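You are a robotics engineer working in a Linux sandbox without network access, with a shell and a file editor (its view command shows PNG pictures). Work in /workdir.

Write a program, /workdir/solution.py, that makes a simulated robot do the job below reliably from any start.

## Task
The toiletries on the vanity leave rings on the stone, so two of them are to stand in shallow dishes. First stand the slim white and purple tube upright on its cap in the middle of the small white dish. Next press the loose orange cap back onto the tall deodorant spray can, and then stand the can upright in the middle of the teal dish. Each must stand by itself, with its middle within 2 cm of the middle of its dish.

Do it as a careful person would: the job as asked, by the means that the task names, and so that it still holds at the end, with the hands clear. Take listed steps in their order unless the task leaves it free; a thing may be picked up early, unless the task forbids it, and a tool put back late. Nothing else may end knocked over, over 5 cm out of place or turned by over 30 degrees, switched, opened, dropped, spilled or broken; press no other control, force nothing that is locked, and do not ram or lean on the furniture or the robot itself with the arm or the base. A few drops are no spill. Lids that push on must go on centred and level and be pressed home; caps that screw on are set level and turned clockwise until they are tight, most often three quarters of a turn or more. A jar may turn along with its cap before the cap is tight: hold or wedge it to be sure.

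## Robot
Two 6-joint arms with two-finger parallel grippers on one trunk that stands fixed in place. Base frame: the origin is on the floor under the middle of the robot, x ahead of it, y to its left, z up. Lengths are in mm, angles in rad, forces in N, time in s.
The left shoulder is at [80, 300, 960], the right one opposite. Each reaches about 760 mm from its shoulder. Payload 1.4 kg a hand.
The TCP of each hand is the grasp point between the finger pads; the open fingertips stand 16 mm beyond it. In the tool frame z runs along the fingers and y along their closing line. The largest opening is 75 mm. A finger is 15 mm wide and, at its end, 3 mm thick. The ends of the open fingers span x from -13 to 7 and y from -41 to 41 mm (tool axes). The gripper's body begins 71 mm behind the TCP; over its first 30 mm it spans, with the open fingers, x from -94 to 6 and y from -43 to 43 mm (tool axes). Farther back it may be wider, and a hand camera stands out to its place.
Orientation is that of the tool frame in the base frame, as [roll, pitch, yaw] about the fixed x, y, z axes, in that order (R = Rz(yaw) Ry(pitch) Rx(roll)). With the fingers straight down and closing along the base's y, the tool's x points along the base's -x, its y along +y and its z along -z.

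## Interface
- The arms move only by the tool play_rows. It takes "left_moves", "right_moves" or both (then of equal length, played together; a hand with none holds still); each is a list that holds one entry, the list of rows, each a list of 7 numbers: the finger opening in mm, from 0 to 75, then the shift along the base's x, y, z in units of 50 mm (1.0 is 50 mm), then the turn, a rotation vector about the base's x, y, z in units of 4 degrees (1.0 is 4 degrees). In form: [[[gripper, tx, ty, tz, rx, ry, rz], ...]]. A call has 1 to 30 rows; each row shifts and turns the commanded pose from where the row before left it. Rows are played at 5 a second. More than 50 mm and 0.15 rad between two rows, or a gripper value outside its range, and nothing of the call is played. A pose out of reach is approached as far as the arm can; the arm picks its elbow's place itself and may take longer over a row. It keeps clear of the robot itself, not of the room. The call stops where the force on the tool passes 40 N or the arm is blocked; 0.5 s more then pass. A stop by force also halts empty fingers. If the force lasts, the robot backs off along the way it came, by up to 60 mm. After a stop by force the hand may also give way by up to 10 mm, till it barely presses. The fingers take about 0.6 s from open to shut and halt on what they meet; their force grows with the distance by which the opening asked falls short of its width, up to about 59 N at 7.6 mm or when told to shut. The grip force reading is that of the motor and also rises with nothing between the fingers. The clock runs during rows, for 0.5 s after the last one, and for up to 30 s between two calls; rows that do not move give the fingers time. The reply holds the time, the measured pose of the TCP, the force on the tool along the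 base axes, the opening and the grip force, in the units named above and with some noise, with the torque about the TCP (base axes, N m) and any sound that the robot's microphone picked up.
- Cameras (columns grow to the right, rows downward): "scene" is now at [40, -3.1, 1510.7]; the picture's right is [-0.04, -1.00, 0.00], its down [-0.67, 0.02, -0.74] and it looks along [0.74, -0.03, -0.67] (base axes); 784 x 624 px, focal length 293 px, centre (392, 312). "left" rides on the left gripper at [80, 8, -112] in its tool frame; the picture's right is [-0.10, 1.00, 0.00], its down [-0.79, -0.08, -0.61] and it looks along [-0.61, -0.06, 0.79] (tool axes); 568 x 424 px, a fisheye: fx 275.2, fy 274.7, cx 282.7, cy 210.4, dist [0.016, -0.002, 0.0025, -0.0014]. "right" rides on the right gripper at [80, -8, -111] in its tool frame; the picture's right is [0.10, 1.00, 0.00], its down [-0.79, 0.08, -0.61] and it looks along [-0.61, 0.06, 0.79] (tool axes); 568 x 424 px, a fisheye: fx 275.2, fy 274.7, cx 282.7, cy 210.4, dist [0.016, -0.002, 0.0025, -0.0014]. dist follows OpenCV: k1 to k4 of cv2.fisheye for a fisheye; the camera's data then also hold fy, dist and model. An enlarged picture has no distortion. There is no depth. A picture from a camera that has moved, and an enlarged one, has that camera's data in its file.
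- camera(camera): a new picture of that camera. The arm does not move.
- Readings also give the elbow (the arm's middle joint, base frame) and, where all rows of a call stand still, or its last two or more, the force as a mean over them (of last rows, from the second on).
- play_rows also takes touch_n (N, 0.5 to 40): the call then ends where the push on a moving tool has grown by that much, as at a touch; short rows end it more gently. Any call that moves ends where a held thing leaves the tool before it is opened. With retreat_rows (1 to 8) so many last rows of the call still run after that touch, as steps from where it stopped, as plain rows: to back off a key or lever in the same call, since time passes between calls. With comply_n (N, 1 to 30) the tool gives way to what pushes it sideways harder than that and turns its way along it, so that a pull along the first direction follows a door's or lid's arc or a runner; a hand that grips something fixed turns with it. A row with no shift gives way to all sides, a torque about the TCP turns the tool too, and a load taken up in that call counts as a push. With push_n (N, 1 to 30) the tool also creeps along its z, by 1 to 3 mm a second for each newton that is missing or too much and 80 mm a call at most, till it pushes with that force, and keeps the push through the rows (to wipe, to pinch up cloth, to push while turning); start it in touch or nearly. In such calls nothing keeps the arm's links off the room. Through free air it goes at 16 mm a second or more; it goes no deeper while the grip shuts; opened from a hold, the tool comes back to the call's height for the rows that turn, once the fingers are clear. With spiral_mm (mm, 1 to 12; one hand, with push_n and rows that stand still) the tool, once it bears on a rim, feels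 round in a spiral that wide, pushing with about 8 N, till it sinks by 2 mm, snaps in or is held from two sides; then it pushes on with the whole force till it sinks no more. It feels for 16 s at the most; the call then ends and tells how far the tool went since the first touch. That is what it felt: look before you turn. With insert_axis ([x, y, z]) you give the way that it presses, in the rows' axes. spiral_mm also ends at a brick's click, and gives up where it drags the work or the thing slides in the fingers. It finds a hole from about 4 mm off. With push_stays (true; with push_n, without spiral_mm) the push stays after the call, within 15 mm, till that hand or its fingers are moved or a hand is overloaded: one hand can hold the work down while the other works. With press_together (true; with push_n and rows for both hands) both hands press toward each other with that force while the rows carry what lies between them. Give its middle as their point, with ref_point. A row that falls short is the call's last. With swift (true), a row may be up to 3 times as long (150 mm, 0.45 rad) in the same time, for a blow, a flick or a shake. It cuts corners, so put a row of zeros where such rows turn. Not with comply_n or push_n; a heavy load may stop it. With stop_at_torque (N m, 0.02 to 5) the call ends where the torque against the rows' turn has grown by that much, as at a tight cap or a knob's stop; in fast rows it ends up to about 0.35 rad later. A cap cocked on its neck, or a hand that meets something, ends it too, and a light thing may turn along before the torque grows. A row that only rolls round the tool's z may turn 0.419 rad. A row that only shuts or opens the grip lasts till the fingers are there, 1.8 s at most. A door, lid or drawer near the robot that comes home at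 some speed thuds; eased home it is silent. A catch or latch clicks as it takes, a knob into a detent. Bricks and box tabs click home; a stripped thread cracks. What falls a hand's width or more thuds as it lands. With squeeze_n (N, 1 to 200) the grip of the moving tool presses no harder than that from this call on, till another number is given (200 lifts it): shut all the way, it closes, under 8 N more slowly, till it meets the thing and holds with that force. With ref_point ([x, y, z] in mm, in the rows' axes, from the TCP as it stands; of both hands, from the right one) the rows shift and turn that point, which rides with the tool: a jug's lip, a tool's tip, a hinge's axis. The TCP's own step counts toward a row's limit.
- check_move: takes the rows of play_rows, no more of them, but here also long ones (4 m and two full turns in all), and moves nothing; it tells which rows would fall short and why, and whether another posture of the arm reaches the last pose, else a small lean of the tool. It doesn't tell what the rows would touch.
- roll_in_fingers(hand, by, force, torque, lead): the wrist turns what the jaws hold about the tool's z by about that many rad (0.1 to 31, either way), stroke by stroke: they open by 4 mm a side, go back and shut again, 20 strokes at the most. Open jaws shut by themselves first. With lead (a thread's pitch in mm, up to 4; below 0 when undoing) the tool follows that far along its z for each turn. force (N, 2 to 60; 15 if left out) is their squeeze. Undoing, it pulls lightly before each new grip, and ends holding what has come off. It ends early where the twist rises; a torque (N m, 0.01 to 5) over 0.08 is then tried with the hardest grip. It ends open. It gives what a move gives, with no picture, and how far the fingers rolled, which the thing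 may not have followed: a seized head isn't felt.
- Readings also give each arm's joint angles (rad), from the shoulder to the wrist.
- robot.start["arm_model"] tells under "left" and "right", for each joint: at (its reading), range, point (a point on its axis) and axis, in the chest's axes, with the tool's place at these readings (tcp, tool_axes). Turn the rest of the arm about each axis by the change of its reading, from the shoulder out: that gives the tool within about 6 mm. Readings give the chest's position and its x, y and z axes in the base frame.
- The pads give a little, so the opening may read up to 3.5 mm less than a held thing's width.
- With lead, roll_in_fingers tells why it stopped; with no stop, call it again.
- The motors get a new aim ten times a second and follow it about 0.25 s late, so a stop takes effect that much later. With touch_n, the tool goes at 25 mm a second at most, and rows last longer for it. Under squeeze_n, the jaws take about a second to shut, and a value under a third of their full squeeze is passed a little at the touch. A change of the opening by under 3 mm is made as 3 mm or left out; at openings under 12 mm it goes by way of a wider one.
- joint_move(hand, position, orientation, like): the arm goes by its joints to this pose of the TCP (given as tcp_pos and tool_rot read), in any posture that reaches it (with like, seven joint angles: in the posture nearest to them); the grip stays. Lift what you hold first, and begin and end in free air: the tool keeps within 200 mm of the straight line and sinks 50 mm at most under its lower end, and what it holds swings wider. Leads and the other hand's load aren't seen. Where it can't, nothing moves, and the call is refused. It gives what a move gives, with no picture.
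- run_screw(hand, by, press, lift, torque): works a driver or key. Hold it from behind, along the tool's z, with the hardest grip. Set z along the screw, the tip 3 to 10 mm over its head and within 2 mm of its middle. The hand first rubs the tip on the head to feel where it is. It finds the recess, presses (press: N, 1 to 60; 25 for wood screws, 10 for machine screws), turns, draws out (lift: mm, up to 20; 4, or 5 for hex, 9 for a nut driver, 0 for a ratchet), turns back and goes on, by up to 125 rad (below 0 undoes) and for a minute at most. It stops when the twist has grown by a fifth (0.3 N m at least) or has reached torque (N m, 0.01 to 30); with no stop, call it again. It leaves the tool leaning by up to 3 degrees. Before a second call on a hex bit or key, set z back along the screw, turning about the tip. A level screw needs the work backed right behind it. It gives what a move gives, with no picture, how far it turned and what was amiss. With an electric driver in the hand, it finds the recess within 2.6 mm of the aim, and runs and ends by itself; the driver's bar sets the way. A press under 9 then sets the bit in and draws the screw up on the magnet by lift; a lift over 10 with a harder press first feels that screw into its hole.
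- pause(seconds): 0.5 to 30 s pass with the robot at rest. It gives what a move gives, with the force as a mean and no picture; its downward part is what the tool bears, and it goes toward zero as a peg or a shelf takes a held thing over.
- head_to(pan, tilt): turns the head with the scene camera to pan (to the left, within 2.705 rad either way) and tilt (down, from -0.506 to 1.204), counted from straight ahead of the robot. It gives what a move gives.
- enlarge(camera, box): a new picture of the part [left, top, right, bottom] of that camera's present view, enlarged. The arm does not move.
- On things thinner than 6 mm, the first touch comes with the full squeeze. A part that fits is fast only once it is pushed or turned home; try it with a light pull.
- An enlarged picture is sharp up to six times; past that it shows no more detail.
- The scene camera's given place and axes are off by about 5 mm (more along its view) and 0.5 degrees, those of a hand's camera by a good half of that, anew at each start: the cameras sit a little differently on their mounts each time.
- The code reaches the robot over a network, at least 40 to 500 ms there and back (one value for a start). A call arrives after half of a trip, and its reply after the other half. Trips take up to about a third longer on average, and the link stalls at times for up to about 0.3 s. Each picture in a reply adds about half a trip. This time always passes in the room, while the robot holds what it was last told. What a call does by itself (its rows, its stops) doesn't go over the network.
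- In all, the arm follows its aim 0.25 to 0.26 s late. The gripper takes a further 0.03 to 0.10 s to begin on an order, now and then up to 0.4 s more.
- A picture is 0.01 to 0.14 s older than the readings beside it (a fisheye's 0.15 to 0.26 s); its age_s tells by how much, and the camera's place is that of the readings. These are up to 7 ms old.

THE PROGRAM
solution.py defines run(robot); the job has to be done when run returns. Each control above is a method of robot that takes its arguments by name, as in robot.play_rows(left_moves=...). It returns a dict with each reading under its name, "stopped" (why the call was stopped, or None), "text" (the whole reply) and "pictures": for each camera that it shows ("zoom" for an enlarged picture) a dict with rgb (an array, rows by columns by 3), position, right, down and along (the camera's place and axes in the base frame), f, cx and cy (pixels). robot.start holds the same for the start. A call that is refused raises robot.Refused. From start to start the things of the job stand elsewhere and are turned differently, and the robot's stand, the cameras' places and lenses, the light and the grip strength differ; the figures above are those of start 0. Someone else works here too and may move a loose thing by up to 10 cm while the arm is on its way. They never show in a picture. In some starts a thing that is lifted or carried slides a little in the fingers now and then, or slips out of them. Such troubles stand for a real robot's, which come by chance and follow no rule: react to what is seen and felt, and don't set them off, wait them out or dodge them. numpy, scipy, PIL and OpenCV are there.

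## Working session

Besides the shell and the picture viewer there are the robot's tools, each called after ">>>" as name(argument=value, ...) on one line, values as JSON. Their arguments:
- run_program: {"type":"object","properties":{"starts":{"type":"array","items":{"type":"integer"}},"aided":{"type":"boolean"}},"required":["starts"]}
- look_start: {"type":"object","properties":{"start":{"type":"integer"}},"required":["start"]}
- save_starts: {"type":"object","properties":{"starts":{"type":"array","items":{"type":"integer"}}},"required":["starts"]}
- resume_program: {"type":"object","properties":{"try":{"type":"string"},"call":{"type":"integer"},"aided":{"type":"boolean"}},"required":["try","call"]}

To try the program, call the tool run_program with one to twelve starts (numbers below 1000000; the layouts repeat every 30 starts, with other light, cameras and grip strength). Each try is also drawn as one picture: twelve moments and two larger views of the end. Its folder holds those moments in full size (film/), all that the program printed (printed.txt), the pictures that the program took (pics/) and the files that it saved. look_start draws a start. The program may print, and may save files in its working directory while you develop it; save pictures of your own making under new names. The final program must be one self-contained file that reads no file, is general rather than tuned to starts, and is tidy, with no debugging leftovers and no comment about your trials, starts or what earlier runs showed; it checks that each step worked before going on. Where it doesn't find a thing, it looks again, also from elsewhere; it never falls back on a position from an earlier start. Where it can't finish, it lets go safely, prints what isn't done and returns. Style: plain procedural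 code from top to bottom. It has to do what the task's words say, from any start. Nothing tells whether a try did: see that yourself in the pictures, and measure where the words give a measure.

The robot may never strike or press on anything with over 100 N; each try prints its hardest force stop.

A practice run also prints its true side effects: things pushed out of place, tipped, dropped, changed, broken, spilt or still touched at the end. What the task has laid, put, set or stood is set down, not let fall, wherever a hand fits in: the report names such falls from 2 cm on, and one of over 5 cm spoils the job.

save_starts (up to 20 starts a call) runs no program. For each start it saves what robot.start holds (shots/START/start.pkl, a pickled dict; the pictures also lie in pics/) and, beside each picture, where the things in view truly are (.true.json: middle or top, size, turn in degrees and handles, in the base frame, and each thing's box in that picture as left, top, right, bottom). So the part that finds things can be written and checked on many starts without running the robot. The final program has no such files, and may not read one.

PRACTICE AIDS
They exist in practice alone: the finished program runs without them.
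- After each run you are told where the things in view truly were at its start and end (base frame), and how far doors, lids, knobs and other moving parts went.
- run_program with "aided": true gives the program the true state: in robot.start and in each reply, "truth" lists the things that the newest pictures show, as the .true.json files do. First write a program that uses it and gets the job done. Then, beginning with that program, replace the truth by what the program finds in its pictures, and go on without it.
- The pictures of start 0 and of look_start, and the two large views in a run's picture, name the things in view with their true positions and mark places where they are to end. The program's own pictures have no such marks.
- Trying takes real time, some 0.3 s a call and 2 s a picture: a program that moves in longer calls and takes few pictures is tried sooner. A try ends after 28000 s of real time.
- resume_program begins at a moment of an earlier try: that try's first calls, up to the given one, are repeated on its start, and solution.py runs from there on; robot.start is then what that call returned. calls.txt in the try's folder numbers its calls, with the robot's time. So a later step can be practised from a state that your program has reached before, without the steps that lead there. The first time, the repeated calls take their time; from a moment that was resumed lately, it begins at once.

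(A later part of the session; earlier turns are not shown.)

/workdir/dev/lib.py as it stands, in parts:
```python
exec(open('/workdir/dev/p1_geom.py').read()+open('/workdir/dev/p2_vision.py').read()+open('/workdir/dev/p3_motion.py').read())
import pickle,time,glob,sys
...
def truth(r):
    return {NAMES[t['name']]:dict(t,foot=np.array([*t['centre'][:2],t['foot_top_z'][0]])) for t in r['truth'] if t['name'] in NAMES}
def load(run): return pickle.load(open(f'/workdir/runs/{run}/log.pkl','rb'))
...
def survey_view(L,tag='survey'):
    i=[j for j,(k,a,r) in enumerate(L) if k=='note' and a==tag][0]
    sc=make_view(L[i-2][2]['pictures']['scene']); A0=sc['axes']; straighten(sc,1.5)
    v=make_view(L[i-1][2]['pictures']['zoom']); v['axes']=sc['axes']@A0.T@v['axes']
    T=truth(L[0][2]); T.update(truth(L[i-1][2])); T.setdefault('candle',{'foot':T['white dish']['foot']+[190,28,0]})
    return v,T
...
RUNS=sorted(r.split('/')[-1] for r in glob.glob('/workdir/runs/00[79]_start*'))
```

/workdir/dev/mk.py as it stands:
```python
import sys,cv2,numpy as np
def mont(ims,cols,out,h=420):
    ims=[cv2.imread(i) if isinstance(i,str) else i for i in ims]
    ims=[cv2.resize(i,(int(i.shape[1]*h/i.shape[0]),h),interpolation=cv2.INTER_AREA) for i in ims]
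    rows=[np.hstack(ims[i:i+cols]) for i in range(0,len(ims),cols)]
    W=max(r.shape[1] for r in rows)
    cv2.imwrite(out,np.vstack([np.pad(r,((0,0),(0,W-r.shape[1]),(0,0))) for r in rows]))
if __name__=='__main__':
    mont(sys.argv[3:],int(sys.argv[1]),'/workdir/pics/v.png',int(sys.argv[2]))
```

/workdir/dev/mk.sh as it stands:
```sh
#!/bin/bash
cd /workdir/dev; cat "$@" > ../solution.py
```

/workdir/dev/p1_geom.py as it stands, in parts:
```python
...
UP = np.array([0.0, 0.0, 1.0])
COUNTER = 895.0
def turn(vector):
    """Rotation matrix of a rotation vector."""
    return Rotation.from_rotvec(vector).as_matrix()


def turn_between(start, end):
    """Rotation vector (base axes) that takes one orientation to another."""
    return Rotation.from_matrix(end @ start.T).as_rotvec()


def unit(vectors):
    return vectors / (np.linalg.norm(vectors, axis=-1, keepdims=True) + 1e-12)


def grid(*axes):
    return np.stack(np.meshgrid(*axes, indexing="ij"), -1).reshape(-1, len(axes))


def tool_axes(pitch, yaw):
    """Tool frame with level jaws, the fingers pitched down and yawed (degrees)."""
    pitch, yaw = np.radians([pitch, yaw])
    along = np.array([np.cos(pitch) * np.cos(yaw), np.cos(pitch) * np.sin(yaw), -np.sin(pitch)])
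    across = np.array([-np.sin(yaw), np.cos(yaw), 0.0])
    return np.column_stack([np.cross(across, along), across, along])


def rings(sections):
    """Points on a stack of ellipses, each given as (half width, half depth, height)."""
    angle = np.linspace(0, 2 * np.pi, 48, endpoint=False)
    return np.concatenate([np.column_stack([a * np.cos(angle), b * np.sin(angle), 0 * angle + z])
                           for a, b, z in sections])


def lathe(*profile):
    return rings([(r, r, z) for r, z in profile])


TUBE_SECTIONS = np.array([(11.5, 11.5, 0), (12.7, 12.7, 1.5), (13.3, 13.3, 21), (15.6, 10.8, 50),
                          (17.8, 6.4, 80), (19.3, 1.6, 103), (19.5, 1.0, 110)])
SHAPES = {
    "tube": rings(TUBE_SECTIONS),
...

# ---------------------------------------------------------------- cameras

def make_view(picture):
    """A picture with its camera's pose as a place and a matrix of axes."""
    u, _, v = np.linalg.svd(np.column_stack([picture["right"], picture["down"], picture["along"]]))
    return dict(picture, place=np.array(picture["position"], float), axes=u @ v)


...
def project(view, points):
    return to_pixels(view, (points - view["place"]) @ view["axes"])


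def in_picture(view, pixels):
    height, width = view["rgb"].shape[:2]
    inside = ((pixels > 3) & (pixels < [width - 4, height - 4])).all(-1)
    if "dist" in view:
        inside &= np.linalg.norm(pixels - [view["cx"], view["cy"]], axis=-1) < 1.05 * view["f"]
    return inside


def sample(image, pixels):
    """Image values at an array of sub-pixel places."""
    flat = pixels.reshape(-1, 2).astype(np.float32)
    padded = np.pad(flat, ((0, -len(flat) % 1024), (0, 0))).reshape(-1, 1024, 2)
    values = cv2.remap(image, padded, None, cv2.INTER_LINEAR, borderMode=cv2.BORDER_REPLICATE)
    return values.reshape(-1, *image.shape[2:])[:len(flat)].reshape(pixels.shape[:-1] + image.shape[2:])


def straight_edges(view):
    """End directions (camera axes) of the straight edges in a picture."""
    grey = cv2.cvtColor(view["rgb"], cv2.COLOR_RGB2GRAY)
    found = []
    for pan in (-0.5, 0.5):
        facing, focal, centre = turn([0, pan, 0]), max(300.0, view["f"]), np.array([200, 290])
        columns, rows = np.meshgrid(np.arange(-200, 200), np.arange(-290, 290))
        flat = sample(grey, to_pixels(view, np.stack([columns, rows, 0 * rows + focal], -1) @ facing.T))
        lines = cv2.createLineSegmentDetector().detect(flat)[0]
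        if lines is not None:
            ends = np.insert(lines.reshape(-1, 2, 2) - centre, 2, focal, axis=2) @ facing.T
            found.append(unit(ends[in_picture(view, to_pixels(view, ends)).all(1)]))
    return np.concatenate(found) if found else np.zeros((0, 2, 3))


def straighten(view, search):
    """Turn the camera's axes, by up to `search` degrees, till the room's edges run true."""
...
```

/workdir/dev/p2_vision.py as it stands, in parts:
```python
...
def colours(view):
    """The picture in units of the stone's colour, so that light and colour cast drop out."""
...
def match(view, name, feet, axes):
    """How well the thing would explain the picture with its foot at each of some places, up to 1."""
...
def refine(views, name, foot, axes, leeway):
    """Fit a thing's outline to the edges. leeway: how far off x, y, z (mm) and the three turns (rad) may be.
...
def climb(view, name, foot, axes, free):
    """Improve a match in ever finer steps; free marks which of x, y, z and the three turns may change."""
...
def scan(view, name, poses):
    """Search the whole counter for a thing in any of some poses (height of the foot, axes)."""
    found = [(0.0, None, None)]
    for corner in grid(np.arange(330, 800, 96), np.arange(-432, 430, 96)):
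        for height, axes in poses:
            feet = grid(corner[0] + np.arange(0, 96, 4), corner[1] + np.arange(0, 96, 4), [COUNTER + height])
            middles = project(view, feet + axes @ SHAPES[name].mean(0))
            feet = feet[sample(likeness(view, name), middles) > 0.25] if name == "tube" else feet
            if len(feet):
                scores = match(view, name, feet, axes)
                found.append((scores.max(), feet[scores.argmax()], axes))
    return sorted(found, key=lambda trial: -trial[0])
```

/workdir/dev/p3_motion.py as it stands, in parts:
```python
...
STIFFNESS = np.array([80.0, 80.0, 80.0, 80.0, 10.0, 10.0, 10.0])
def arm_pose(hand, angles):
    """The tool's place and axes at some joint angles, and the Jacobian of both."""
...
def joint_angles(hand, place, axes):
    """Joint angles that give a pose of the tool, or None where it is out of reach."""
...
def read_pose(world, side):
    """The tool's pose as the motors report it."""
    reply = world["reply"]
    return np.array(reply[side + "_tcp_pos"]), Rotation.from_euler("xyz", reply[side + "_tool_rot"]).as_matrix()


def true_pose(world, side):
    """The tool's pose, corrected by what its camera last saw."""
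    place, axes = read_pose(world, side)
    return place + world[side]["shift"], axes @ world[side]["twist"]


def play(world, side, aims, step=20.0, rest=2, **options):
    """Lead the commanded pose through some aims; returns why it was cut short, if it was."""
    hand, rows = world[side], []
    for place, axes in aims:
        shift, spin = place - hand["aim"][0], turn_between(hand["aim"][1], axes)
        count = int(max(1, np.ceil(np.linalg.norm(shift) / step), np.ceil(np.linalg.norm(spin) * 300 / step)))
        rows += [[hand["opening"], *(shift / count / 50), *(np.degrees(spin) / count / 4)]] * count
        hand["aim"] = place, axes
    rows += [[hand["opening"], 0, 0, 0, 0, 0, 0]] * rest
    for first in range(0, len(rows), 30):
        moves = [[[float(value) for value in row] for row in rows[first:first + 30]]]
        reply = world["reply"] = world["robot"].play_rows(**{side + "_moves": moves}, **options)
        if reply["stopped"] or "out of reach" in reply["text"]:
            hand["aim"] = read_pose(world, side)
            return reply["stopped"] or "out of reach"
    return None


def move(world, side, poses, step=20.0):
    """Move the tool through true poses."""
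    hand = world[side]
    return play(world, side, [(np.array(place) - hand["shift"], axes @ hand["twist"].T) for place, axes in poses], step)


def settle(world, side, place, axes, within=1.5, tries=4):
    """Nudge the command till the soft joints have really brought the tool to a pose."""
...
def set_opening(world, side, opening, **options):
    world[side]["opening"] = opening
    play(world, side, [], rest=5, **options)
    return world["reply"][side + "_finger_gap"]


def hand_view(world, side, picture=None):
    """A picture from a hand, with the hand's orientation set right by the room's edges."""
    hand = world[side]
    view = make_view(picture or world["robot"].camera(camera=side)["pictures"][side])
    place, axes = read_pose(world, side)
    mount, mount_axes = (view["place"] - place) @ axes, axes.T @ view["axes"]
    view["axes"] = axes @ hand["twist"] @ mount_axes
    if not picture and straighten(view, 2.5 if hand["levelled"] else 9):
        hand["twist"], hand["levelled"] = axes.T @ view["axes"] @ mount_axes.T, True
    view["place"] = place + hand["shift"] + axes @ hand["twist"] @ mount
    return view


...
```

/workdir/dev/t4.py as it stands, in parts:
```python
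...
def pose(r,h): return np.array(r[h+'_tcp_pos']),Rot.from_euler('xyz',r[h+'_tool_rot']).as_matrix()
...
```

View /workdir/pics/v.png

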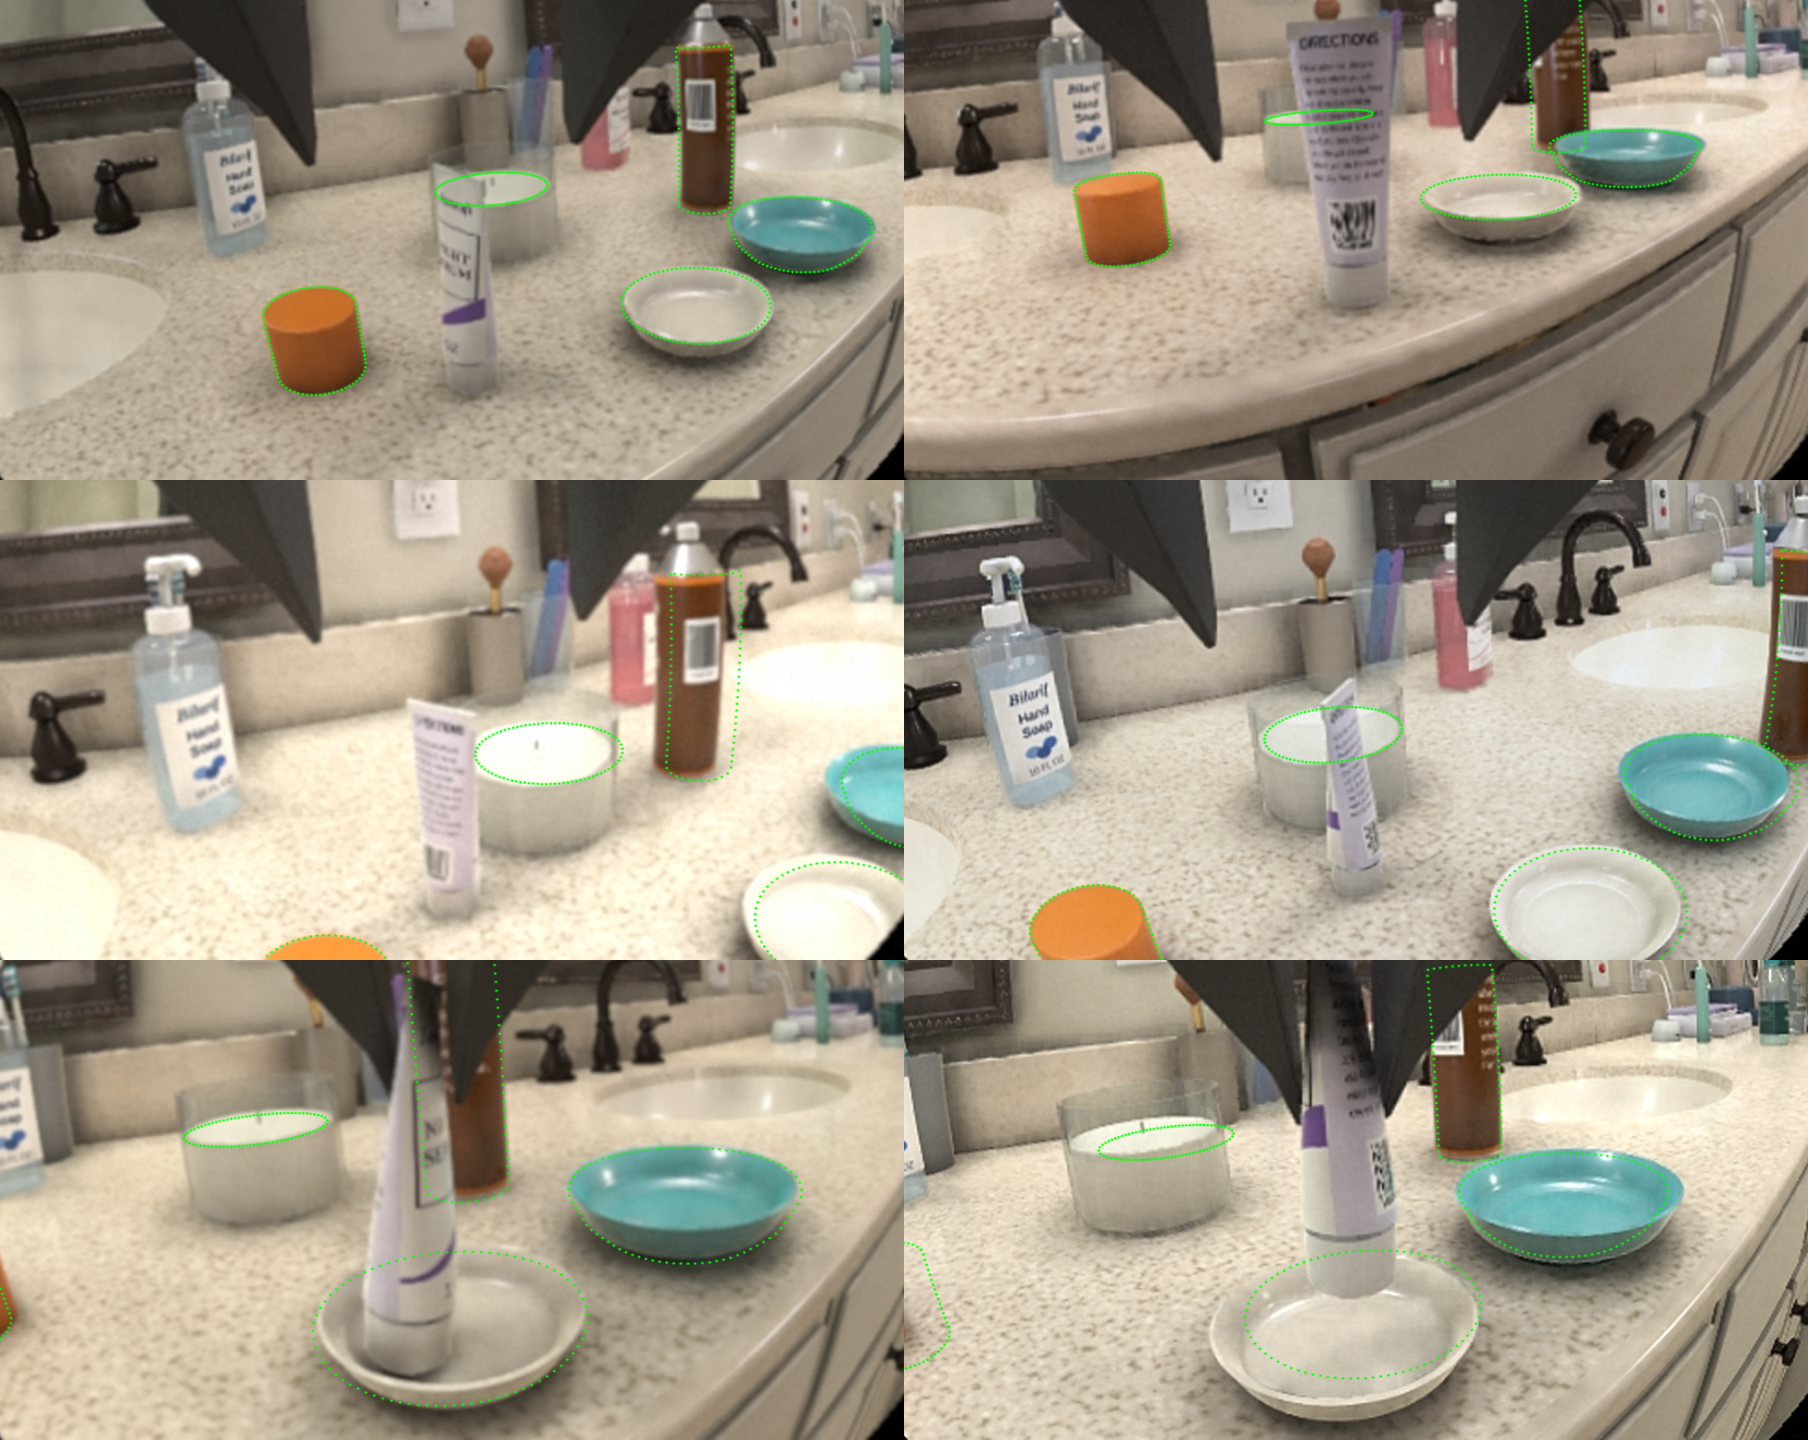

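```bash
cd /workdir/dev; python3 - <<'E'
from lib import *
T=truth(load('009_start71')[0][2])
for n,t in T.items(): print(n,t['size'],t['foot_top_z'],t['centre'])
print(load('009_start71')[0][2]['truth'][0])
E
python3 - <<'E'
s=open('/workdir/dev/p1_geom.py').read()
i=s.index('SHAPES = {'); j=s.index('# ------',i)
s=s[:i]+'''# The part of each thing whose outline is looked for, and the room that the whole of it takes.
SHAPES = {
    "teal dish": lathe((40, 6), (49, 14), (55, 25.5), (54.5, 27)),
    "white dish": lathe((42.6, 20), (42.2, 21.3)),
    "candle": lathe((45.5, 52.5)),
    "can": lathe((24.9, 4.3), (24.9, 148.7)),
    "cap": lathe((24.6, 0), (24.6, 38.7), (23.3, 40)),
    "tube": rings(TUBE_SECTIONS),
}
BODIES = dict(SHAPES, candle=lathe((50, 0), (50, 75)), can=lathe((25, 0), (25, 50), (25, 100), (25, 150), (20, 182)))
FLOORS = {"white dish": 7.0, "teal dish": 9.0}
CAP_SEAT = 151.5


'''+s[j:]
open('/workdir/dev/p1_geom.py','w').write(s)
s=open('/workdir/dev/p3_motion.py').read()
s=s[:s.index('def hand_view')]
open('/workdir/dev/p3_motion.py','w').write(s)
E
```

```text
tube [39.0, 27.0, 110.0] [895.0, 1005.0] [548.0, 221.0, 950.0]
white dish [84.0, 82.0, 21.0] [895.0, 916.0] [570.0, 70.0, 906.0]
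can [50.0, 50.0, 182.0] [895.0, 1077.0] [704.0, -15.0, 986.0]
teal dish [110.0, 107.0, 27.0] [895.0, 922.0] [580.0, -60.0, 908.0]
cap [53.0, 48.0, 39.0] [895.0, 934.0] [650.0, 260.0, 914.0]
candle [100.0, 100.0, 75.0] [895.0, 970.0] [760.0, 98.0, 932.0]
{'name': 'night serum', 'centre': [548.0, 221.0, 950.0], 'size': [39.0, 27.0, 110.0], 'yaw': -66.0, 'tilt': 0, 'foot_top_z': [895.0, 1005.0]}
```

```bash
cd /workdir/dev; cat > p4_look.py <<'E'
# ---------------------------------------------------------------- looking

GOOD_MATCH = {"teal dish": 0.45, "white dish": 0.35, "candle": 0.5, "can": 0.3, "cap": 0.4, "tube": 0.5}


def middle_of(name, foot, axes):
    return foot + axes @ SHAPES[name].mean(0)


def fit(view, name, foot, axes, free):
    """Bring a thing's pose onto its picture; free marks which of x, y, z and the three turns may change."""
    if name == "tube":
        return climb(view, name, foot, axes, free)
    foot, axes, _ = refine([view], name, foot, axes, np.array(free) * [5, 5, 5, 0.1, 0.1, 0.1])
    return match(view, name, foot[None], axes)[0], foot, axes


def counter_view(world):
    """The counter enlarged from the head, with the camera's axes set right by the room's edges."""
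    whole = make_view(world["robot"].camera(camera="scene")["pictures"]["scene"])
    given = whole["axes"]
    straighten(whole, 1.5)
    corners = np.clip(project(whole, grid([370, 850], [-400, 400], [COUNTER])), 0, np.array(whole["rgb"].shape[1::-1]) - 1)
    box = [int(value) for value in (*corners.min(0), *corners.max(0))]
    view = make_view(world["robot"].enlarge(camera="scene", box=box)["pictures"]["zoom"])
    view["axes"] = whole["axes"] @ given.T @ view["axes"]
    return view


def hand_view(world, side):
    """A picture from a hand, with the hand's orientation set right by the room's edges."""
    hand = world[side]
    view = make_view(world["robot"].camera(camera=side)["pictures"][side])
    place, axes = read_pose(world, side)
    mount, mount_axes = (view["place"] - place) @ axes, axes.T @ view["axes"]
    view["axes"] = axes @ hand["twist"] @ mount_axes
    if straighten(view, 2.5 if hand["levelled"] else 9):
        hand["twist"], hand["levelled"] = axes.T @ view["axes"] @ mount_axes.T, True
    view["place"] = place + hand["shift"] + axes @ hand["twist"] @ mount
    return view


def locate(world, view, name):
    """A thing's best match anywhere on the counter, in a dish or, for the cap, on the can."""
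    things, free = world["things"], [1, 1, 0, 0, 0, name == "tube"]
    turns = np.radians(np.arange(0, 360, 24)) if name == "tube" else [0]
    found = [fit(view, name, foot, axes, free)
             for _, foot, axes in scan(view, name, [(0, turn(UP * angle)) for angle in turns])[:5]]
    if name == "cap" and "can" in things:
        score, foot, axes = fit(view, name, things["can"][0] + UP * CAP_SEAT, np.eye(3), free)
        found.append((score + 0.1, foot, axes))
    score, foot, axes = max(found, key=lambda trial: trial[0], default=(0, None, None))
    for dish, floor in FLOORS.items():
        if score and name in GRIPS and dish in things and np.linalg.norm(foot - things[dish][0]) < 38:
            ray = foot - view["place"]
            score, foot, axes = fit(view, name, foot + ray * floor / ray[2], axes, free)
    return score, foot, axes


def survey(world):
    """Find everything afresh from the head."""
    view, world["things"] = counter_view(world), {}
    for name in SHAPES:
        score, foot, axes = locate(world, view, name)
        dbg_found(world, name, score, foot, axes)
        if score > GOOD_MATCH[name]:
            world["things"][name] = foot, axes
    world["overview"] = view


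def sight(world, side, target, doubt):
    """Correct a hand's place by the things its camera shows, above all by the target.

    Returns the view, or None if the target is not where it should be."""
    view, hand = hand_view(world, side), world[side]
    things = {name: pose for name, pose in world["things"].items()
              if name == target or in_picture(view, project(view, middle_of(name, *pose)))}
    error = np.zeros(3)
    for width, step in ((doubt, 4.0), (3.0, 1.5)):
        errors = error + grid(*[np.arange(-width, width + 0.1, step)] * 3)
        total = sum((2 if name == target else 1) * np.maximum(match(view, name, foot + errors, axes), 0)
                    for name, (foot, axes) in things.items())
        error = errors[total.argmax()]
    information, pull, log = np.eye(3) / 100, error / 100, []
    for name, (foot, axes) in things.items():
        score, seen, _ = fit(view, name, foot + error, axes, [1, 1, 1, 0, 0, name == "tube"])
        log.append((name, score, seen - foot))
        if score > GOOD_MATCH[name]:
            ray = middle_of(name, seen, axes) - view["place"]
            distance, along = np.linalg.norm(ray), np.outer(unit(ray), unit(ray))
            weight = (np.eye(3) - along) / (0.7 if name == target else 2 + 0.005 * distance) ** 2
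            weight += along / (distance * (0.02 if name in ("cap", "can") else 0.05)) ** 2
            information, pull = information + weight, pull + weight @ (seen - foot)
    error = np.linalg.solve(information, pull)
    foot, axes = things[target]
    score, seen, _ = fit(view, target, foot + error, axes, [1, 1, 0, 0, 0, target == "tube"])
    dbg_sight(world, side, target, score, seen - foot - error, error, log)
    if score < GOOD_MATCH[target] or np.linalg.norm(seen - foot - error) > 9:
        return None
    hand["shift"], view["place"] = hand["shift"] - error, view["place"] - error
    return view


E
cat > p5_plan.py <<'E'
# ---------------------------------------------------------------- planning

SHOULDERS = {"left": np.array([60.0, 300.0, 960.0]), "right": np.array([60.0, -300.0, 960.0])}
PARKED = {"left": (np.array([300.0, 400.0, 1090.0]), tool_axes(45, 10)),
          "right": (np.array([300.0, -400.0, 1090.0]), tool_axes(45, -10))}
# For each thing: the squeeze in N, and ways to hold it (pitch of the fingers, height of the grip), best first.
GRIPS = {
    "tube": (10, [(38, 42), (44, 50), (32, 48), (26, 58), (20, 68)]),
    "cap": (10, [(38, 26), (44, 25), (34, 29), (52, 24)]),
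    "can": (25, [(30, 125), (40, 130), (20, 125), (12, 125)]),
}


def overreach(world, side, place, axes):
    """By how many mm a pose lies beyond the arm's comfortable reach; negative within it."""
    wrist = place - world[side]["shift"] - axes @ [44, 0, 166] - SHOULDERS[side]
    heading = unit(wrist * [1, 1, 0])
    along = unit(heading * (heading @ axes[:, 2]) + UP * axes[2, 2])
    return np.linalg.norm(wrist - 74 * along - 20 * heading) - 506


def gripper_points(opening):
    """Points on the fingers, body, wrist and camera of a hand, in tool axes."""
    fingers = [grid([low, 7], np.array([1, 1, -1, -1]) * (opening / 2 + np.array([0, thick, 0, thick])), [z])
               for low, thick, z in ((-13, 3, 16), (-13, 7, 0), (-25, 13, -20), (-50, 18, -40), (-94, 24, -60))]
    body = grid([-94, -60, -27, 6], [-45, -15, 15, 45], [-71, -86, -101])
    wrist = lathe((42, -130), (42, -165), (42, -200), (42, -240))[::4] - [44, 0, 0]
    camera = np.vstack([grid([68, 93], [-22, 0, 22], [-128, -100]), grid([20, 45], [-14, 14], [-125, -108])])
    return np.vstack([*fingers, body, wrist, camera])


def path_through(poses, spacing):
    """Poses at even steps along the straight lines between some poses."""
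    path = poses[:1]
    for (start, start_axes), (end, end_axes) in zip(poses, poses[1:]):
        spin = turn_between(start_axes, end_axes)
        count = int(max(np.linalg.norm(end - start), 300 * np.linalg.norm(spin)) / spacing) + 1
        path += [(start + share * (end - start), turn(share * spin) @ start_axes)
                 for share in np.arange(1, count + 1) / count]
    return path


def gap_to(cloud, name, foot, axes):
    """Least distance of some points from the upright cylinder round a thing."""
    body = foot + BODIES[name] @ axes.T
    centre = body.mean(0)[:2]
    radius = np.linalg.norm(body[:, :2] - centre, axis=1).max()
    return np.maximum(np.linalg.norm(cloud[:, :2] - centre, axis=1) - radius, cloud[:, 2] - body[:, 2].max()).min()


def clearance(world, poses, points, spare=()):
    """Least distance from the counter and its things of some points that ride with the tool along a path."""
    cloud = np.vstack([place + points @ axes.T for place, axes in path_through(poses, 10)])
    return min([cloud[:, 2].min() - COUNTER + 8]
               + [gap_to(cloud, name, *pose) for name, pose in world["things"].items() if name not in spare])


def plan_pose(world, side, foot, holds, spare, openings=(75,)):
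    """The best way for a hand to come at a thing whose foot is at some place, or None if there is none.

    holds lists pitches, each with the foot's place in tool axes."""
    bearing = np.degrees(np.arctan2(*(foot - SHOULDERS[side])[1::-1]))
    plans = []
    for rank, (pitch, offset) in enumerate(holds):
        for swing in range(-42, 43, 7):
            axes = tool_axes(pitch, bearing + swing)
            place = foot - axes @ offset
            for steep, way in enumerate((-75 * axes[:, 2], 60 * UP - 40 * axes[:, 2])):
                if max(overreach(world, side, place + back, axes) for back in (0, way)) > 0:
                    continue
                for opening in openings:
                    room = clearance(world, [(place, axes), (place + way, axes)], gripper_points(opening), spare)
                    cost = 2 * rank + 0.1 * abs(swing) + steep + 0.15 * (75 - opening) + max(0, 20 - room)
                    if room > 3:
                        plans.append(dict(cost=cost, place=place, axes=axes, way=way, opening=opening, room=room,
                                          hold=(pitch, offset)))
    return min(plans, key=lambda plan: plan["cost"], default=None)


def holds_for(name):
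    return [(pitch, -height * UP @ tool_axes(pitch, 0)) for pitch, height in GRIPS[name][1]]


def plan_route(world, side, place, axes):
    """The lowest path to a pose that keeps the hand and its load clear of everything."""
    start, start_axes = true_pose(world, side)
    points, load = gripper_points(world[side]["opening"] or 50), world["load"]
    if load:
        points = np.vstack([points, load["offset"] + BODIES[load["name"]][::3] @ load["axes"].T])
    routes = []
    for lift in (12, 25, 40, 55, 75, 100, 130, 160, 190, 220):
        level = start[2] + lift
        corners = [(start + UP * lift, start_axes), (np.array([*place[:2], max(level, place[2])]), axes)]
        path = []
        for spot, spot_axes in path_through([(start + 12 * UP, start_axes)] + corners + [(place, axes)], 20):
            for _ in range(4):
                spot = spot - unit((spot - SHOULDERS[side]) * [1, 1, 0]) * max(0, overreach(world, side, spot, spot_axes))
            path.append((spot, spot_axes))
        room = clearance(world, [pose for pose in path if pose[0][2] > start[2] + min(lift, 35) - 1 or not load], points)
        routes.append((min(room, 14 if load else 30) - lift / 40, path))
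    return max(routes, key=lambda route: route[0])[1]


def bare_stone(world, foot):
    """Share of the surface round a place that is speckled like the stone and not smooth like a basin."""
    view = world["overview"]
    if "speckle" not in view:
        light = np.log(colours(view)[..., 1])
        view["speckle"] = cv2.blur(np.abs(light - cv2.GaussianBlur(light, (0, 0), 3)), (11, 11))
    usual = np.median(sample(view["speckle"], project(view, grid(np.arange(500, 750, 10), np.arange(-250, 250, 10), [COUNTER]))))
    return (sample(view["speckle"], project(view, foot + lathe((20, 0), (40, 0)))) > 0.3 * usual).mean()


def free_spot(world, name, cost_of):
    """A place on the stone, behind the dishes' front rims and clear of the other things, at the least cost."""
    things = world["things"]
    front = min(things[dish][0][0] - SHAPES[dish][:, 0].max() for dish in FLOORS)
    middle = np.mean([things[dish][0][1] for dish in FLOORS])
    spots = []
    for foot in grid(front + np.array([22, 42, 70, 100]), middle + np.arange(-260, 261, 13), [COUNTER]):
        room = min(gap_to(foot + BODIES[name], other, *pose) for other, pose in things.items() if other != name)
        if room > 15:
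            spots.append((cost_of(foot) + 0.3 * max(0, 35 - room) + 50 * (1 - bare_stone(world, foot)), foot))
    cost, foot = min(spots, key=lambda spot: spot[0], default=(np.inf, None))
    return foot if cost < np.inf else None


E
cat > p6_task.py <<'E'
# ---------------------------------------------------------------- handling

FINGERTIP = np.array([3.0, 0.0, 16.0])


def travel(world, side, place, axes):
    return move(world, side, plan_route(world, side, place, axes), 22.0)


def back_away(world, side, way):
    place, axes = true_pose(world, side)
    move(world, side, [(place + way, axes)], 12.0)


def pick(world, side, name, holds):
    """Take hold of a standing thing; False if it was not where it was seen or the grip came up empty."""
    foot, axes = world["things"][name]
    plan = plan_pose(world, side, foot, holds, [name], (75, 56) if name == "tube" else (75,))
    if not plan:
        return False
    dbg('pick', name, side, plan)
    place, tool = plan["place"], plan["axes"]
    world[side]["opening"] = plan["opening"]
    travel(world, side, place + plan["way"] + 20 * UP, tool)
    if not sight(world, side, name, 28):
        return False
    move(world, side, [(place + plan["way"] * 0.7, tool)], 12.0)
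    settle(world, side, place + plan["way"] * 0.7, tool, 2.5)
    if not sight(world, side, name, 8):
        return False
    now = true_pose(world, side)[0]
    play(world, side, [(world[side]["aim"][0] + place - now, world[side]["aim"][1])], 10.0)
    if not sight(world, side, name, 4):
        back_away(world, side, plan["way"])
        return False
    settle(world, side, place, tool, 2.0, 3)
    set_opening(world, side, 0, squeeze_n=GRIPS[name][0])
    gap = set_opening(world, side, 0)
    place, tool = true_pose(world, side)
    if not 0.5 < gap / (2 * BODIES[name][:, 1].max()) < 1.5:
        set_opening(world, side, plan["opening"])
        back_away(world, side, plan["way"])
        return False
    offset = (foot - place) @ tool * [1, 0, 1]
    world["load"] = dict(name=name, pitch=plan["hold"][0], offset=offset, axes=tool.T @ axes, gap=gap, way=plan["way"] @ tool)
    del world["things"][name]
    dbg_load(world, side, 'held')
    return True


def check_load(world, side, view):
    """Measure in a picture where the load now sits in the fingers."""
    load = world["load"]
    name = load["name"]
    place, tool = true_pose(world, side)
    foot, axes = place + tool @ load["offset"], tool @ load["axes"]
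    feet = foot + grid([0], [0], np.arange(-44, 9, 2.0))
    trials = [(match(view, name, feet, turned), turned)
              for turned in [turn(UP * angle) @ axes for angle in (np.radians(np.arange(-60, 61, 15)) if name == "tube" else [0])]]
    scores, axes = max(trials, key=lambda trial: trial[0].max())
    score, seen, axes = fit(view, name, feet[scores.argmax()], axes, [name != "tube", name != "tube", 1, 0, 0, name == "tube"])
    dbg('load seen', name, score, seen - foot)
    if score > GOOD_MATCH[name]:
        load["offset"], load["axes"] = (seen - place) @ tool, tool.T @ axes
    return score > GOOD_MATCH[name]


def lower(world, side, most):
    """Sink in small steps till the hand no longer follows, because its load or its tips have come to rest."""
    heights = [read_pose(world, side)[0][2]]
    while len(heights) * 3 < most and not (len(heights) > 2 and heights[-3] - heights[-1] < 2.2):
        if play(world, side, [(world[side]["aim"][0] - 3 * UP, world[side]["aim"][1])], rest=1):
            break
        heights.append(read_pose(world, side)[0][2])
    dbg('lower', -np.diff(heights))


def let_go(world, side, way):
    load = world["load"]
    place, tool = true_pose(world, side)
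    dbg_load(world, side, 'down')
    set_opening(world, side, 60 if load["name"] == "tube" else 75)
    world["things"][load["name"]] = place + tool @ load["offset"], tool @ load["axes"]
    world["load"] = None
    back_away(world, side, way)


def put(world, side, foot, support):
    """Carry the load to a place on the counter, or on a support, and set it down there."""
    load = world["load"]
    rise = {None: 14, "can": 44}.get(support, 30) * UP
    plan = plan_pose(world, side, foot, [(load["pitch"], load["offset"])], ["can"] if support == "can" else [],
                     (60,) if load["name"] == "tube" else (75,))
    dbg('put', support, side, plan)
    tool = plan["axes"]
    stopped = travel(world, side, plan["place"] + rise, tool)
    dbg_load(world, side, 'carried ' + str(stopped))
    if stopped:
        hand_view(world, side)
        counter_view(world)
        return None
    view = sight(world, side, support, 20) if support else hand_view(world, side)
    if not view:
        return None
    check_load(world, side, view)
    place = foot - tool @ load["offset"]
    settle(world, side, place + rise, tool, 1.5)
    dbg_load(world, side, 'above', foot)
    play(world, side, [(world[side]["aim"][0] - rise + 8 * UP, world[side]["aim"][1])], 6.0)
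    lower(world, side, 36)
    dbg('contact', true_pose(world, side)[0] - place)
    let_go(world, side, plan["way"])
    return True


def press_cap(world, side):
    """Press the loose cap home with the fingertips, leaning into it a little more each step till it snaps."""
    hand, top = world[side], world["things"]["cap"][0] + 39.5 * UP
    plan = plan_pose(world, side, top + 25 * UP, [(pitch, FINGERTIP) for pitch in range(55, 20, -5)], ["cap", "can"], (12,))
    dbg('press', side, plan)
    tool, hand["opening"] = plan["axes"], 12
    travel(world, side, plan["place"], tool)
    if not sight(world, side, "cap", 20):
        return
    settle(world, side, plan["place"] - 8 * UP, tool, 1.5)
    if not sight(world, side, "cap", 4):
        return
    settle(world, side, plan["place"] - 12 * UP, tool, 1.5)
    lower(world, side, 36)
    dbg('contact', true_pose(world, side)[0] + tool @ FINGERTIP - top)
    (place, axes), aims = read_pose(world, side), [hand["aim"]]
    bias = joint_angles(hand, *hand["aim"]) - joint_angles(hand, place, axes)
    for force in np.arange(3, 36, 2.5):
        now, now_axes = read_pose(world, side)
        wanted = joint_angles(hand, np.array([*place[:2], now[2]]), axes)
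        bias += 0.5 * (wanted - joint_angles(hand, now, now_axes))
        lean = arm_pose(hand, wanted)[2].T @ np.concatenate([-UP, np.cross(axes @ FINGERTIP, -UP)]) * force / 1000 / STIFFNESS
        if world["snapped"] or np.abs(lean + bias).max() > 0.44 or np.linalg.norm((now - place) * [1, 1, 0.5]) > 12:
            break
        aims.append(arm_pose(hand, wanted + bias + lean)[:2])
        if play(world, side, aims[-1:], 15.0):
            break
    dbg('pressed', force, world['snapped'], world['reply'].get(side + '_mean force'), read_pose(world, side)[0] - place)
    if hand["aim"] is aims[-1]:
        play(world, side, aims[-2::-1], 25.0)
    back_away(world, side, 35 * UP)


def stands_in(world, name, dish):
    return np.linalg.norm((world["things"][name][0] - world["things"][dish][0])[:2]) < 13


def next_step(world):
    things = world["things"]
    if not stands_in(world, "tube", "white dish"):
        if pick(world, "left", "tube", holds_for("tube")):
            return put(world, "left", things["white dish"][0] + FLOORS["white dish"] * UP, "white dish")
        return False
    seat = things["can"][0] + CAP_SEAT * UP
    if np.linalg.norm(things["cap"][0] - seat) > 12:
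        def capping_holds(can_foot):
            return [hold for hold in holds_for("cap") if plan_pose(world, "right", can_foot + (CAP_SEAT + 50) * UP, [hold], ["can"])]
        holds = capping_holds(things["can"][0])
        if not holds:
            def cost_of(foot):
                return 0.1 * np.linalg.norm((foot - SHOULDERS["right"])[:2]) + 0.03 * np.linalg.norm(foot - things["teal dish"][0])
            spot = free_spot(world, "can", cost_of)
            dbg('can spot', spot - things["white dish"][0])
            return pick(world, "right", "can", holds_for("can")) and put(world, "right", spot, None)
        if not plan_pose(world, "right", things["cap"][0], holds, ["cap"]):
            def cost_of(foot):
                if foot[1] < things["white dish"][0][1]:
                    return np.inf
                plans = [plan_pose(world, side, foot, holds[:1], ["cap"]) for side in SHOULDERS]
                return sum(plan["cost"] for plan in plans) + 0.03 * np.linalg.norm(foot - seat) if all(plans) else np.inf
            spot = free_spot(world, "cap", cost_of)
            dbg('cap spot', spot - things["white dish"][0])
            return pick(world, "left", "cap", holds_for("cap")) and put(world, "left", spot, None)
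        return pick(world, "right", "cap", holds) and put(world, "right", seat, "can")
    if not world["snapped"]:
        press_cap(world, "right")
        return True
    if not stands_in(world, "can", "teal dish"):
        if pick(world, "right", "can", holds_for("can")):
            del things["cap"]
            return put(world, "right", things["teal dish"][0] + FLOORS["teal dish"] * UP, "teal dish")
        return False
    return "done"


def run(robot):
    world = dict(robot=robot, reply=robot.start, things={}, load=None, snapped=False)
    for side, parked in PARKED.items():
        place, axes = read_pose(world, side)
        world[side] = dict(aim=(place, axes), shift=np.zeros(3), twist=np.eye(3), opening=75, levelled=False,
                           model=robot.start["arm_model"][side], chest=np.array(robot.start["chest position"]))
        move(world, side, [(place + [-20, 0, 115], axes), parked], 35.0)
        hand_view(world, side)
    robot.head_to(pan=0, tilt=0.8)
    for _ in range(10):
        survey(world)
        if any(name not in world["things"] for name in SHAPES if name != "candle"):
            print("missing")
            return
        result = next_step(world)
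        if result in (None, "done"):
            print("result", result)
            return
        for side, parked in PARKED.items():
            if np.linalg.norm(true_pose(world, side)[0] - parked[0]) > 50:
                travel(world, side, *parked)
E
cat > dbg.py <<'E'

# ---- dev only
import pickle as _pk, time as _tm
np.set_printoptions(precision=1,suppress=True,linewidth=200)
_LOG=[]; _T={}; _OUT=open('detail.txt','w') if __name__!='lib' else None
_NAMES={'night serum':'tube','shell dish':'white dish','deodorant spray':'can','ring dish':'teal dish','deodorant cap':'cap','jar candle':'candle'}
def _truth(r):
    for t in r.get('truth',[]):
        if t['name'] in _NAMES: _T[_NAMES[t['name']]]=dict(t,foot=np.array([*t['centre'][:2],t['foot_top_z'][0]]))
class _Spy:
    def __init__(s,r): s._r=r; s.start=r.start; s.Refused=r.Refused; _truth(r.start)
    def __getattr__(s,k):
        f=getattr(s._r,k)
        def g(**a):
            r=f(**a); _LOG.append((k,a,r)); _truth(r)
            odd=[l for l in r['text'].split('\n') if l.startswith(('heard','stopped')) or 'out of reach' in l]
            if odd: dbg('!!',[l[:110] for l in odd])
            return r
        return g
def _n(): return sum(x[0] not in('note','start') for x in _LOG)
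def _f(x):
    if isinstance(x,dict) and 'cost' in x: return f"cost {x['cost']:.0f} room {x['room']:.0f} pitch {x['hold'][0]} yaw {np.degrees(np.arctan2(x['axes'][1,2],x['axes'][0,2])):.0f} open {x['opening']} way {x['way'][2]:.0f}"
    return f'{x:.2f}' if isinstance(x,(float,np.floating)) else str(x)
def dbg(*a): print(_n(),*map(_f,a),file=_OUT,flush=True); _LOG.append(('note',a[0],a[1:]))
def dbg_found(world,name,score,foot,axes):
    if name=='teal dish' and name in _T and foot is not None: _T['ref']=foot-_T[name]['foot']
    dbg('  found',name,score,foot,*((foot-_T[name]['foot']-_T['ref'],_T[name]['tilt']) if name in _T and foot is not None else ()))
def dbg_sight(world,side,target,score,res,error,log):
    dbg(' sight',side,target,score,'res',res,'shift',world[side]['shift']-error,' '.join(f'{n[:5]} {s:.2f} {e-error}' for n,s,e in log))
    _LOG.append(('note','state',dict(things=dict(world['things']),hand={k:v for k,v in world[side].items()},side=side,target=target,load=dict(world['load'] or {}))))
def dbg_load(world,side,tag,goal=None):
    l=world['load']; p,R=true_pose(world,side); t=_T.get(l['name']); f=p+R@l['offset']
    dbg('load',tag,l['name'],'gap',world['reply'][side+'_finger_gap'],*(('true',t['foot'],'tilt',t['tilt'],'belief-true',f-t['foot']-_T['ref']) if t else ()),*(('belief-goal',f-goal) if goal is not None else ()))
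_run=run
def run(robot):
    _LOG.append(('start',{},robot.start)); t0=_tm.process_time()
    try: _run(_Spy(robot))
    finally: dbg('cpu',_tm.process_time()-t0); _pk.dump(_LOG,open('log.pkl','wb'))
E
python3 - <<'E'
s=open('p3_motion.py').read()
s=s.replace('''        if reply["stopped"] or''','''        world["snapped"] |= "heard: snap" in reply["text"]
        if reply["stopped"] or''')
open('p3_motion.py','w').write(s)
s=open('p2_vision.py').read()
s=s.replace("found = [(0.0, None, None)]","found = []")
open('p2_vision.py','w').write(s)
s=open('lib.py').read()
s=s.replace("exec(open('/workdir/dev/p1_geom.py').read()+open('/workdir/dev/p2_vision.py').read()+open('/workdir/dev/p3_motion.py').read())","import glob\nexec(''.join(open(f).read() for f in sorted(glob.glob('/workdir/dev/p[0-9]_*.py'))))\ndef dbg(*a): pass\ndbg_found=dbg_sight=dbg_load=dbg")
open('lib.py','w').write(s)
E
cat > t16.py <<'E'
from lib import *
for run in RUNS[:15:3]:
    L=load(run); v,T=survey_view(L); S=L[0][2]; t0=time.time()
    world=dict(reply=S,things={},load=None,snapped=False,overview=v)
    for side in PARKED: world[side]=dict(shift=np.zeros(3),twist=np.eye(3),opening=75,model=S['arm_model'][side],chest=np.array(S['chest position']))
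    for name in SHAPES:
        sc,f,A=locate(world,v,name); world['things'][name]=f,A
    print(run,round(time.time()-t0,1))
    p=plan_pose(world,'left',world['things']['tube'][0],holds_for('tube'),['tube'],(75,56)); print(p['cost'],p['room'],p['hold'][0],round(time.time()-t0,1))
    print(overreach(world,'left',p['place'],p['axes']), joint_angles(world['left'],p['place'],p['axes']))
    for d in (8,12): 
        q=p['place']+unit(p['axes'][:,2]*[1,1,0])*(d-overreach(world,'left',p['place'],p['axes'])); print(overreach(world,'left',q,p['axes']),joint_angles(world['left'],q,p['axes']))
    r=plan_route(world,'left',p['place']+p['way'],p['axes']); print(len(r),round(time.time()-t0,1))
E
python3 t16.py; ./mk.sh p[1-6]_*.py dbg.py
```

```text
007_start1 4.1
0.0 20.955750725307666 38 4.3
-158.50746396093786 [ 0.4  0.3  0.   1.9  0.   1.6 -0. ]
-4.704187091221058 [ 0.4  1.   0.   0.7  0.5  1.6 -0. ]
-0.9102734509840502 [ 0.4  1.   0.   0.7  0.5  1.6 -0. ]
18 4.4
009_start63 4.6
1.1287699527302495 19.57123004726975 38 4.8
-24.98287822016937 [0.2 0.9 0.  1.  0.4 1.7 0.1]
5.89529403988314 [0.2 1.1 0.  0.5 0.6 1.7 0.1]
9.657567567469982 [0.2 1.2 0.  0.4 0.7 1.7 0.1]
17 4.9
009_start66 5.1
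0.0 21.093555807938856 38 5.3
-224.43764935357677 [ 0.3  0.   0.   2.2 -0.   1.6 -0. ]
-14.888211389985713 [ 0.3  0.9  0.   0.9  0.4  1.6 -0. ]
-11.103147954183953 [ 0.3  1.   0.   0.8  0.5  1.6 -0. ]
18 5.4
009_start70 3.8
0.0 34.633341119542365 38 4.1
-181.01333348155032 [ 0.   0.2  0.   2.   0.   1.6 -0. ]
-7.605871511434202 [ 0.   1.   0.   0.8  0.5  1.6 -0. ]
-3.814422414561193 [ 0.   1.   0.   0.7  0.5  1.6 -0. ]
17 4.2
009_start73 2.6
12.418852901671608 8.981147098328393 38 2.8
-31.865896615055874 [0.5 0.8 0.  1.1 0.4 1.8 0.2]
4.145252204162091 [0.5 1.1 0.  0.6 0.6 1.8 0.2]
7.789065799550372 [0.5 1.2 0.  0.4 0.7 1.8 0.2]
20 2.8
```

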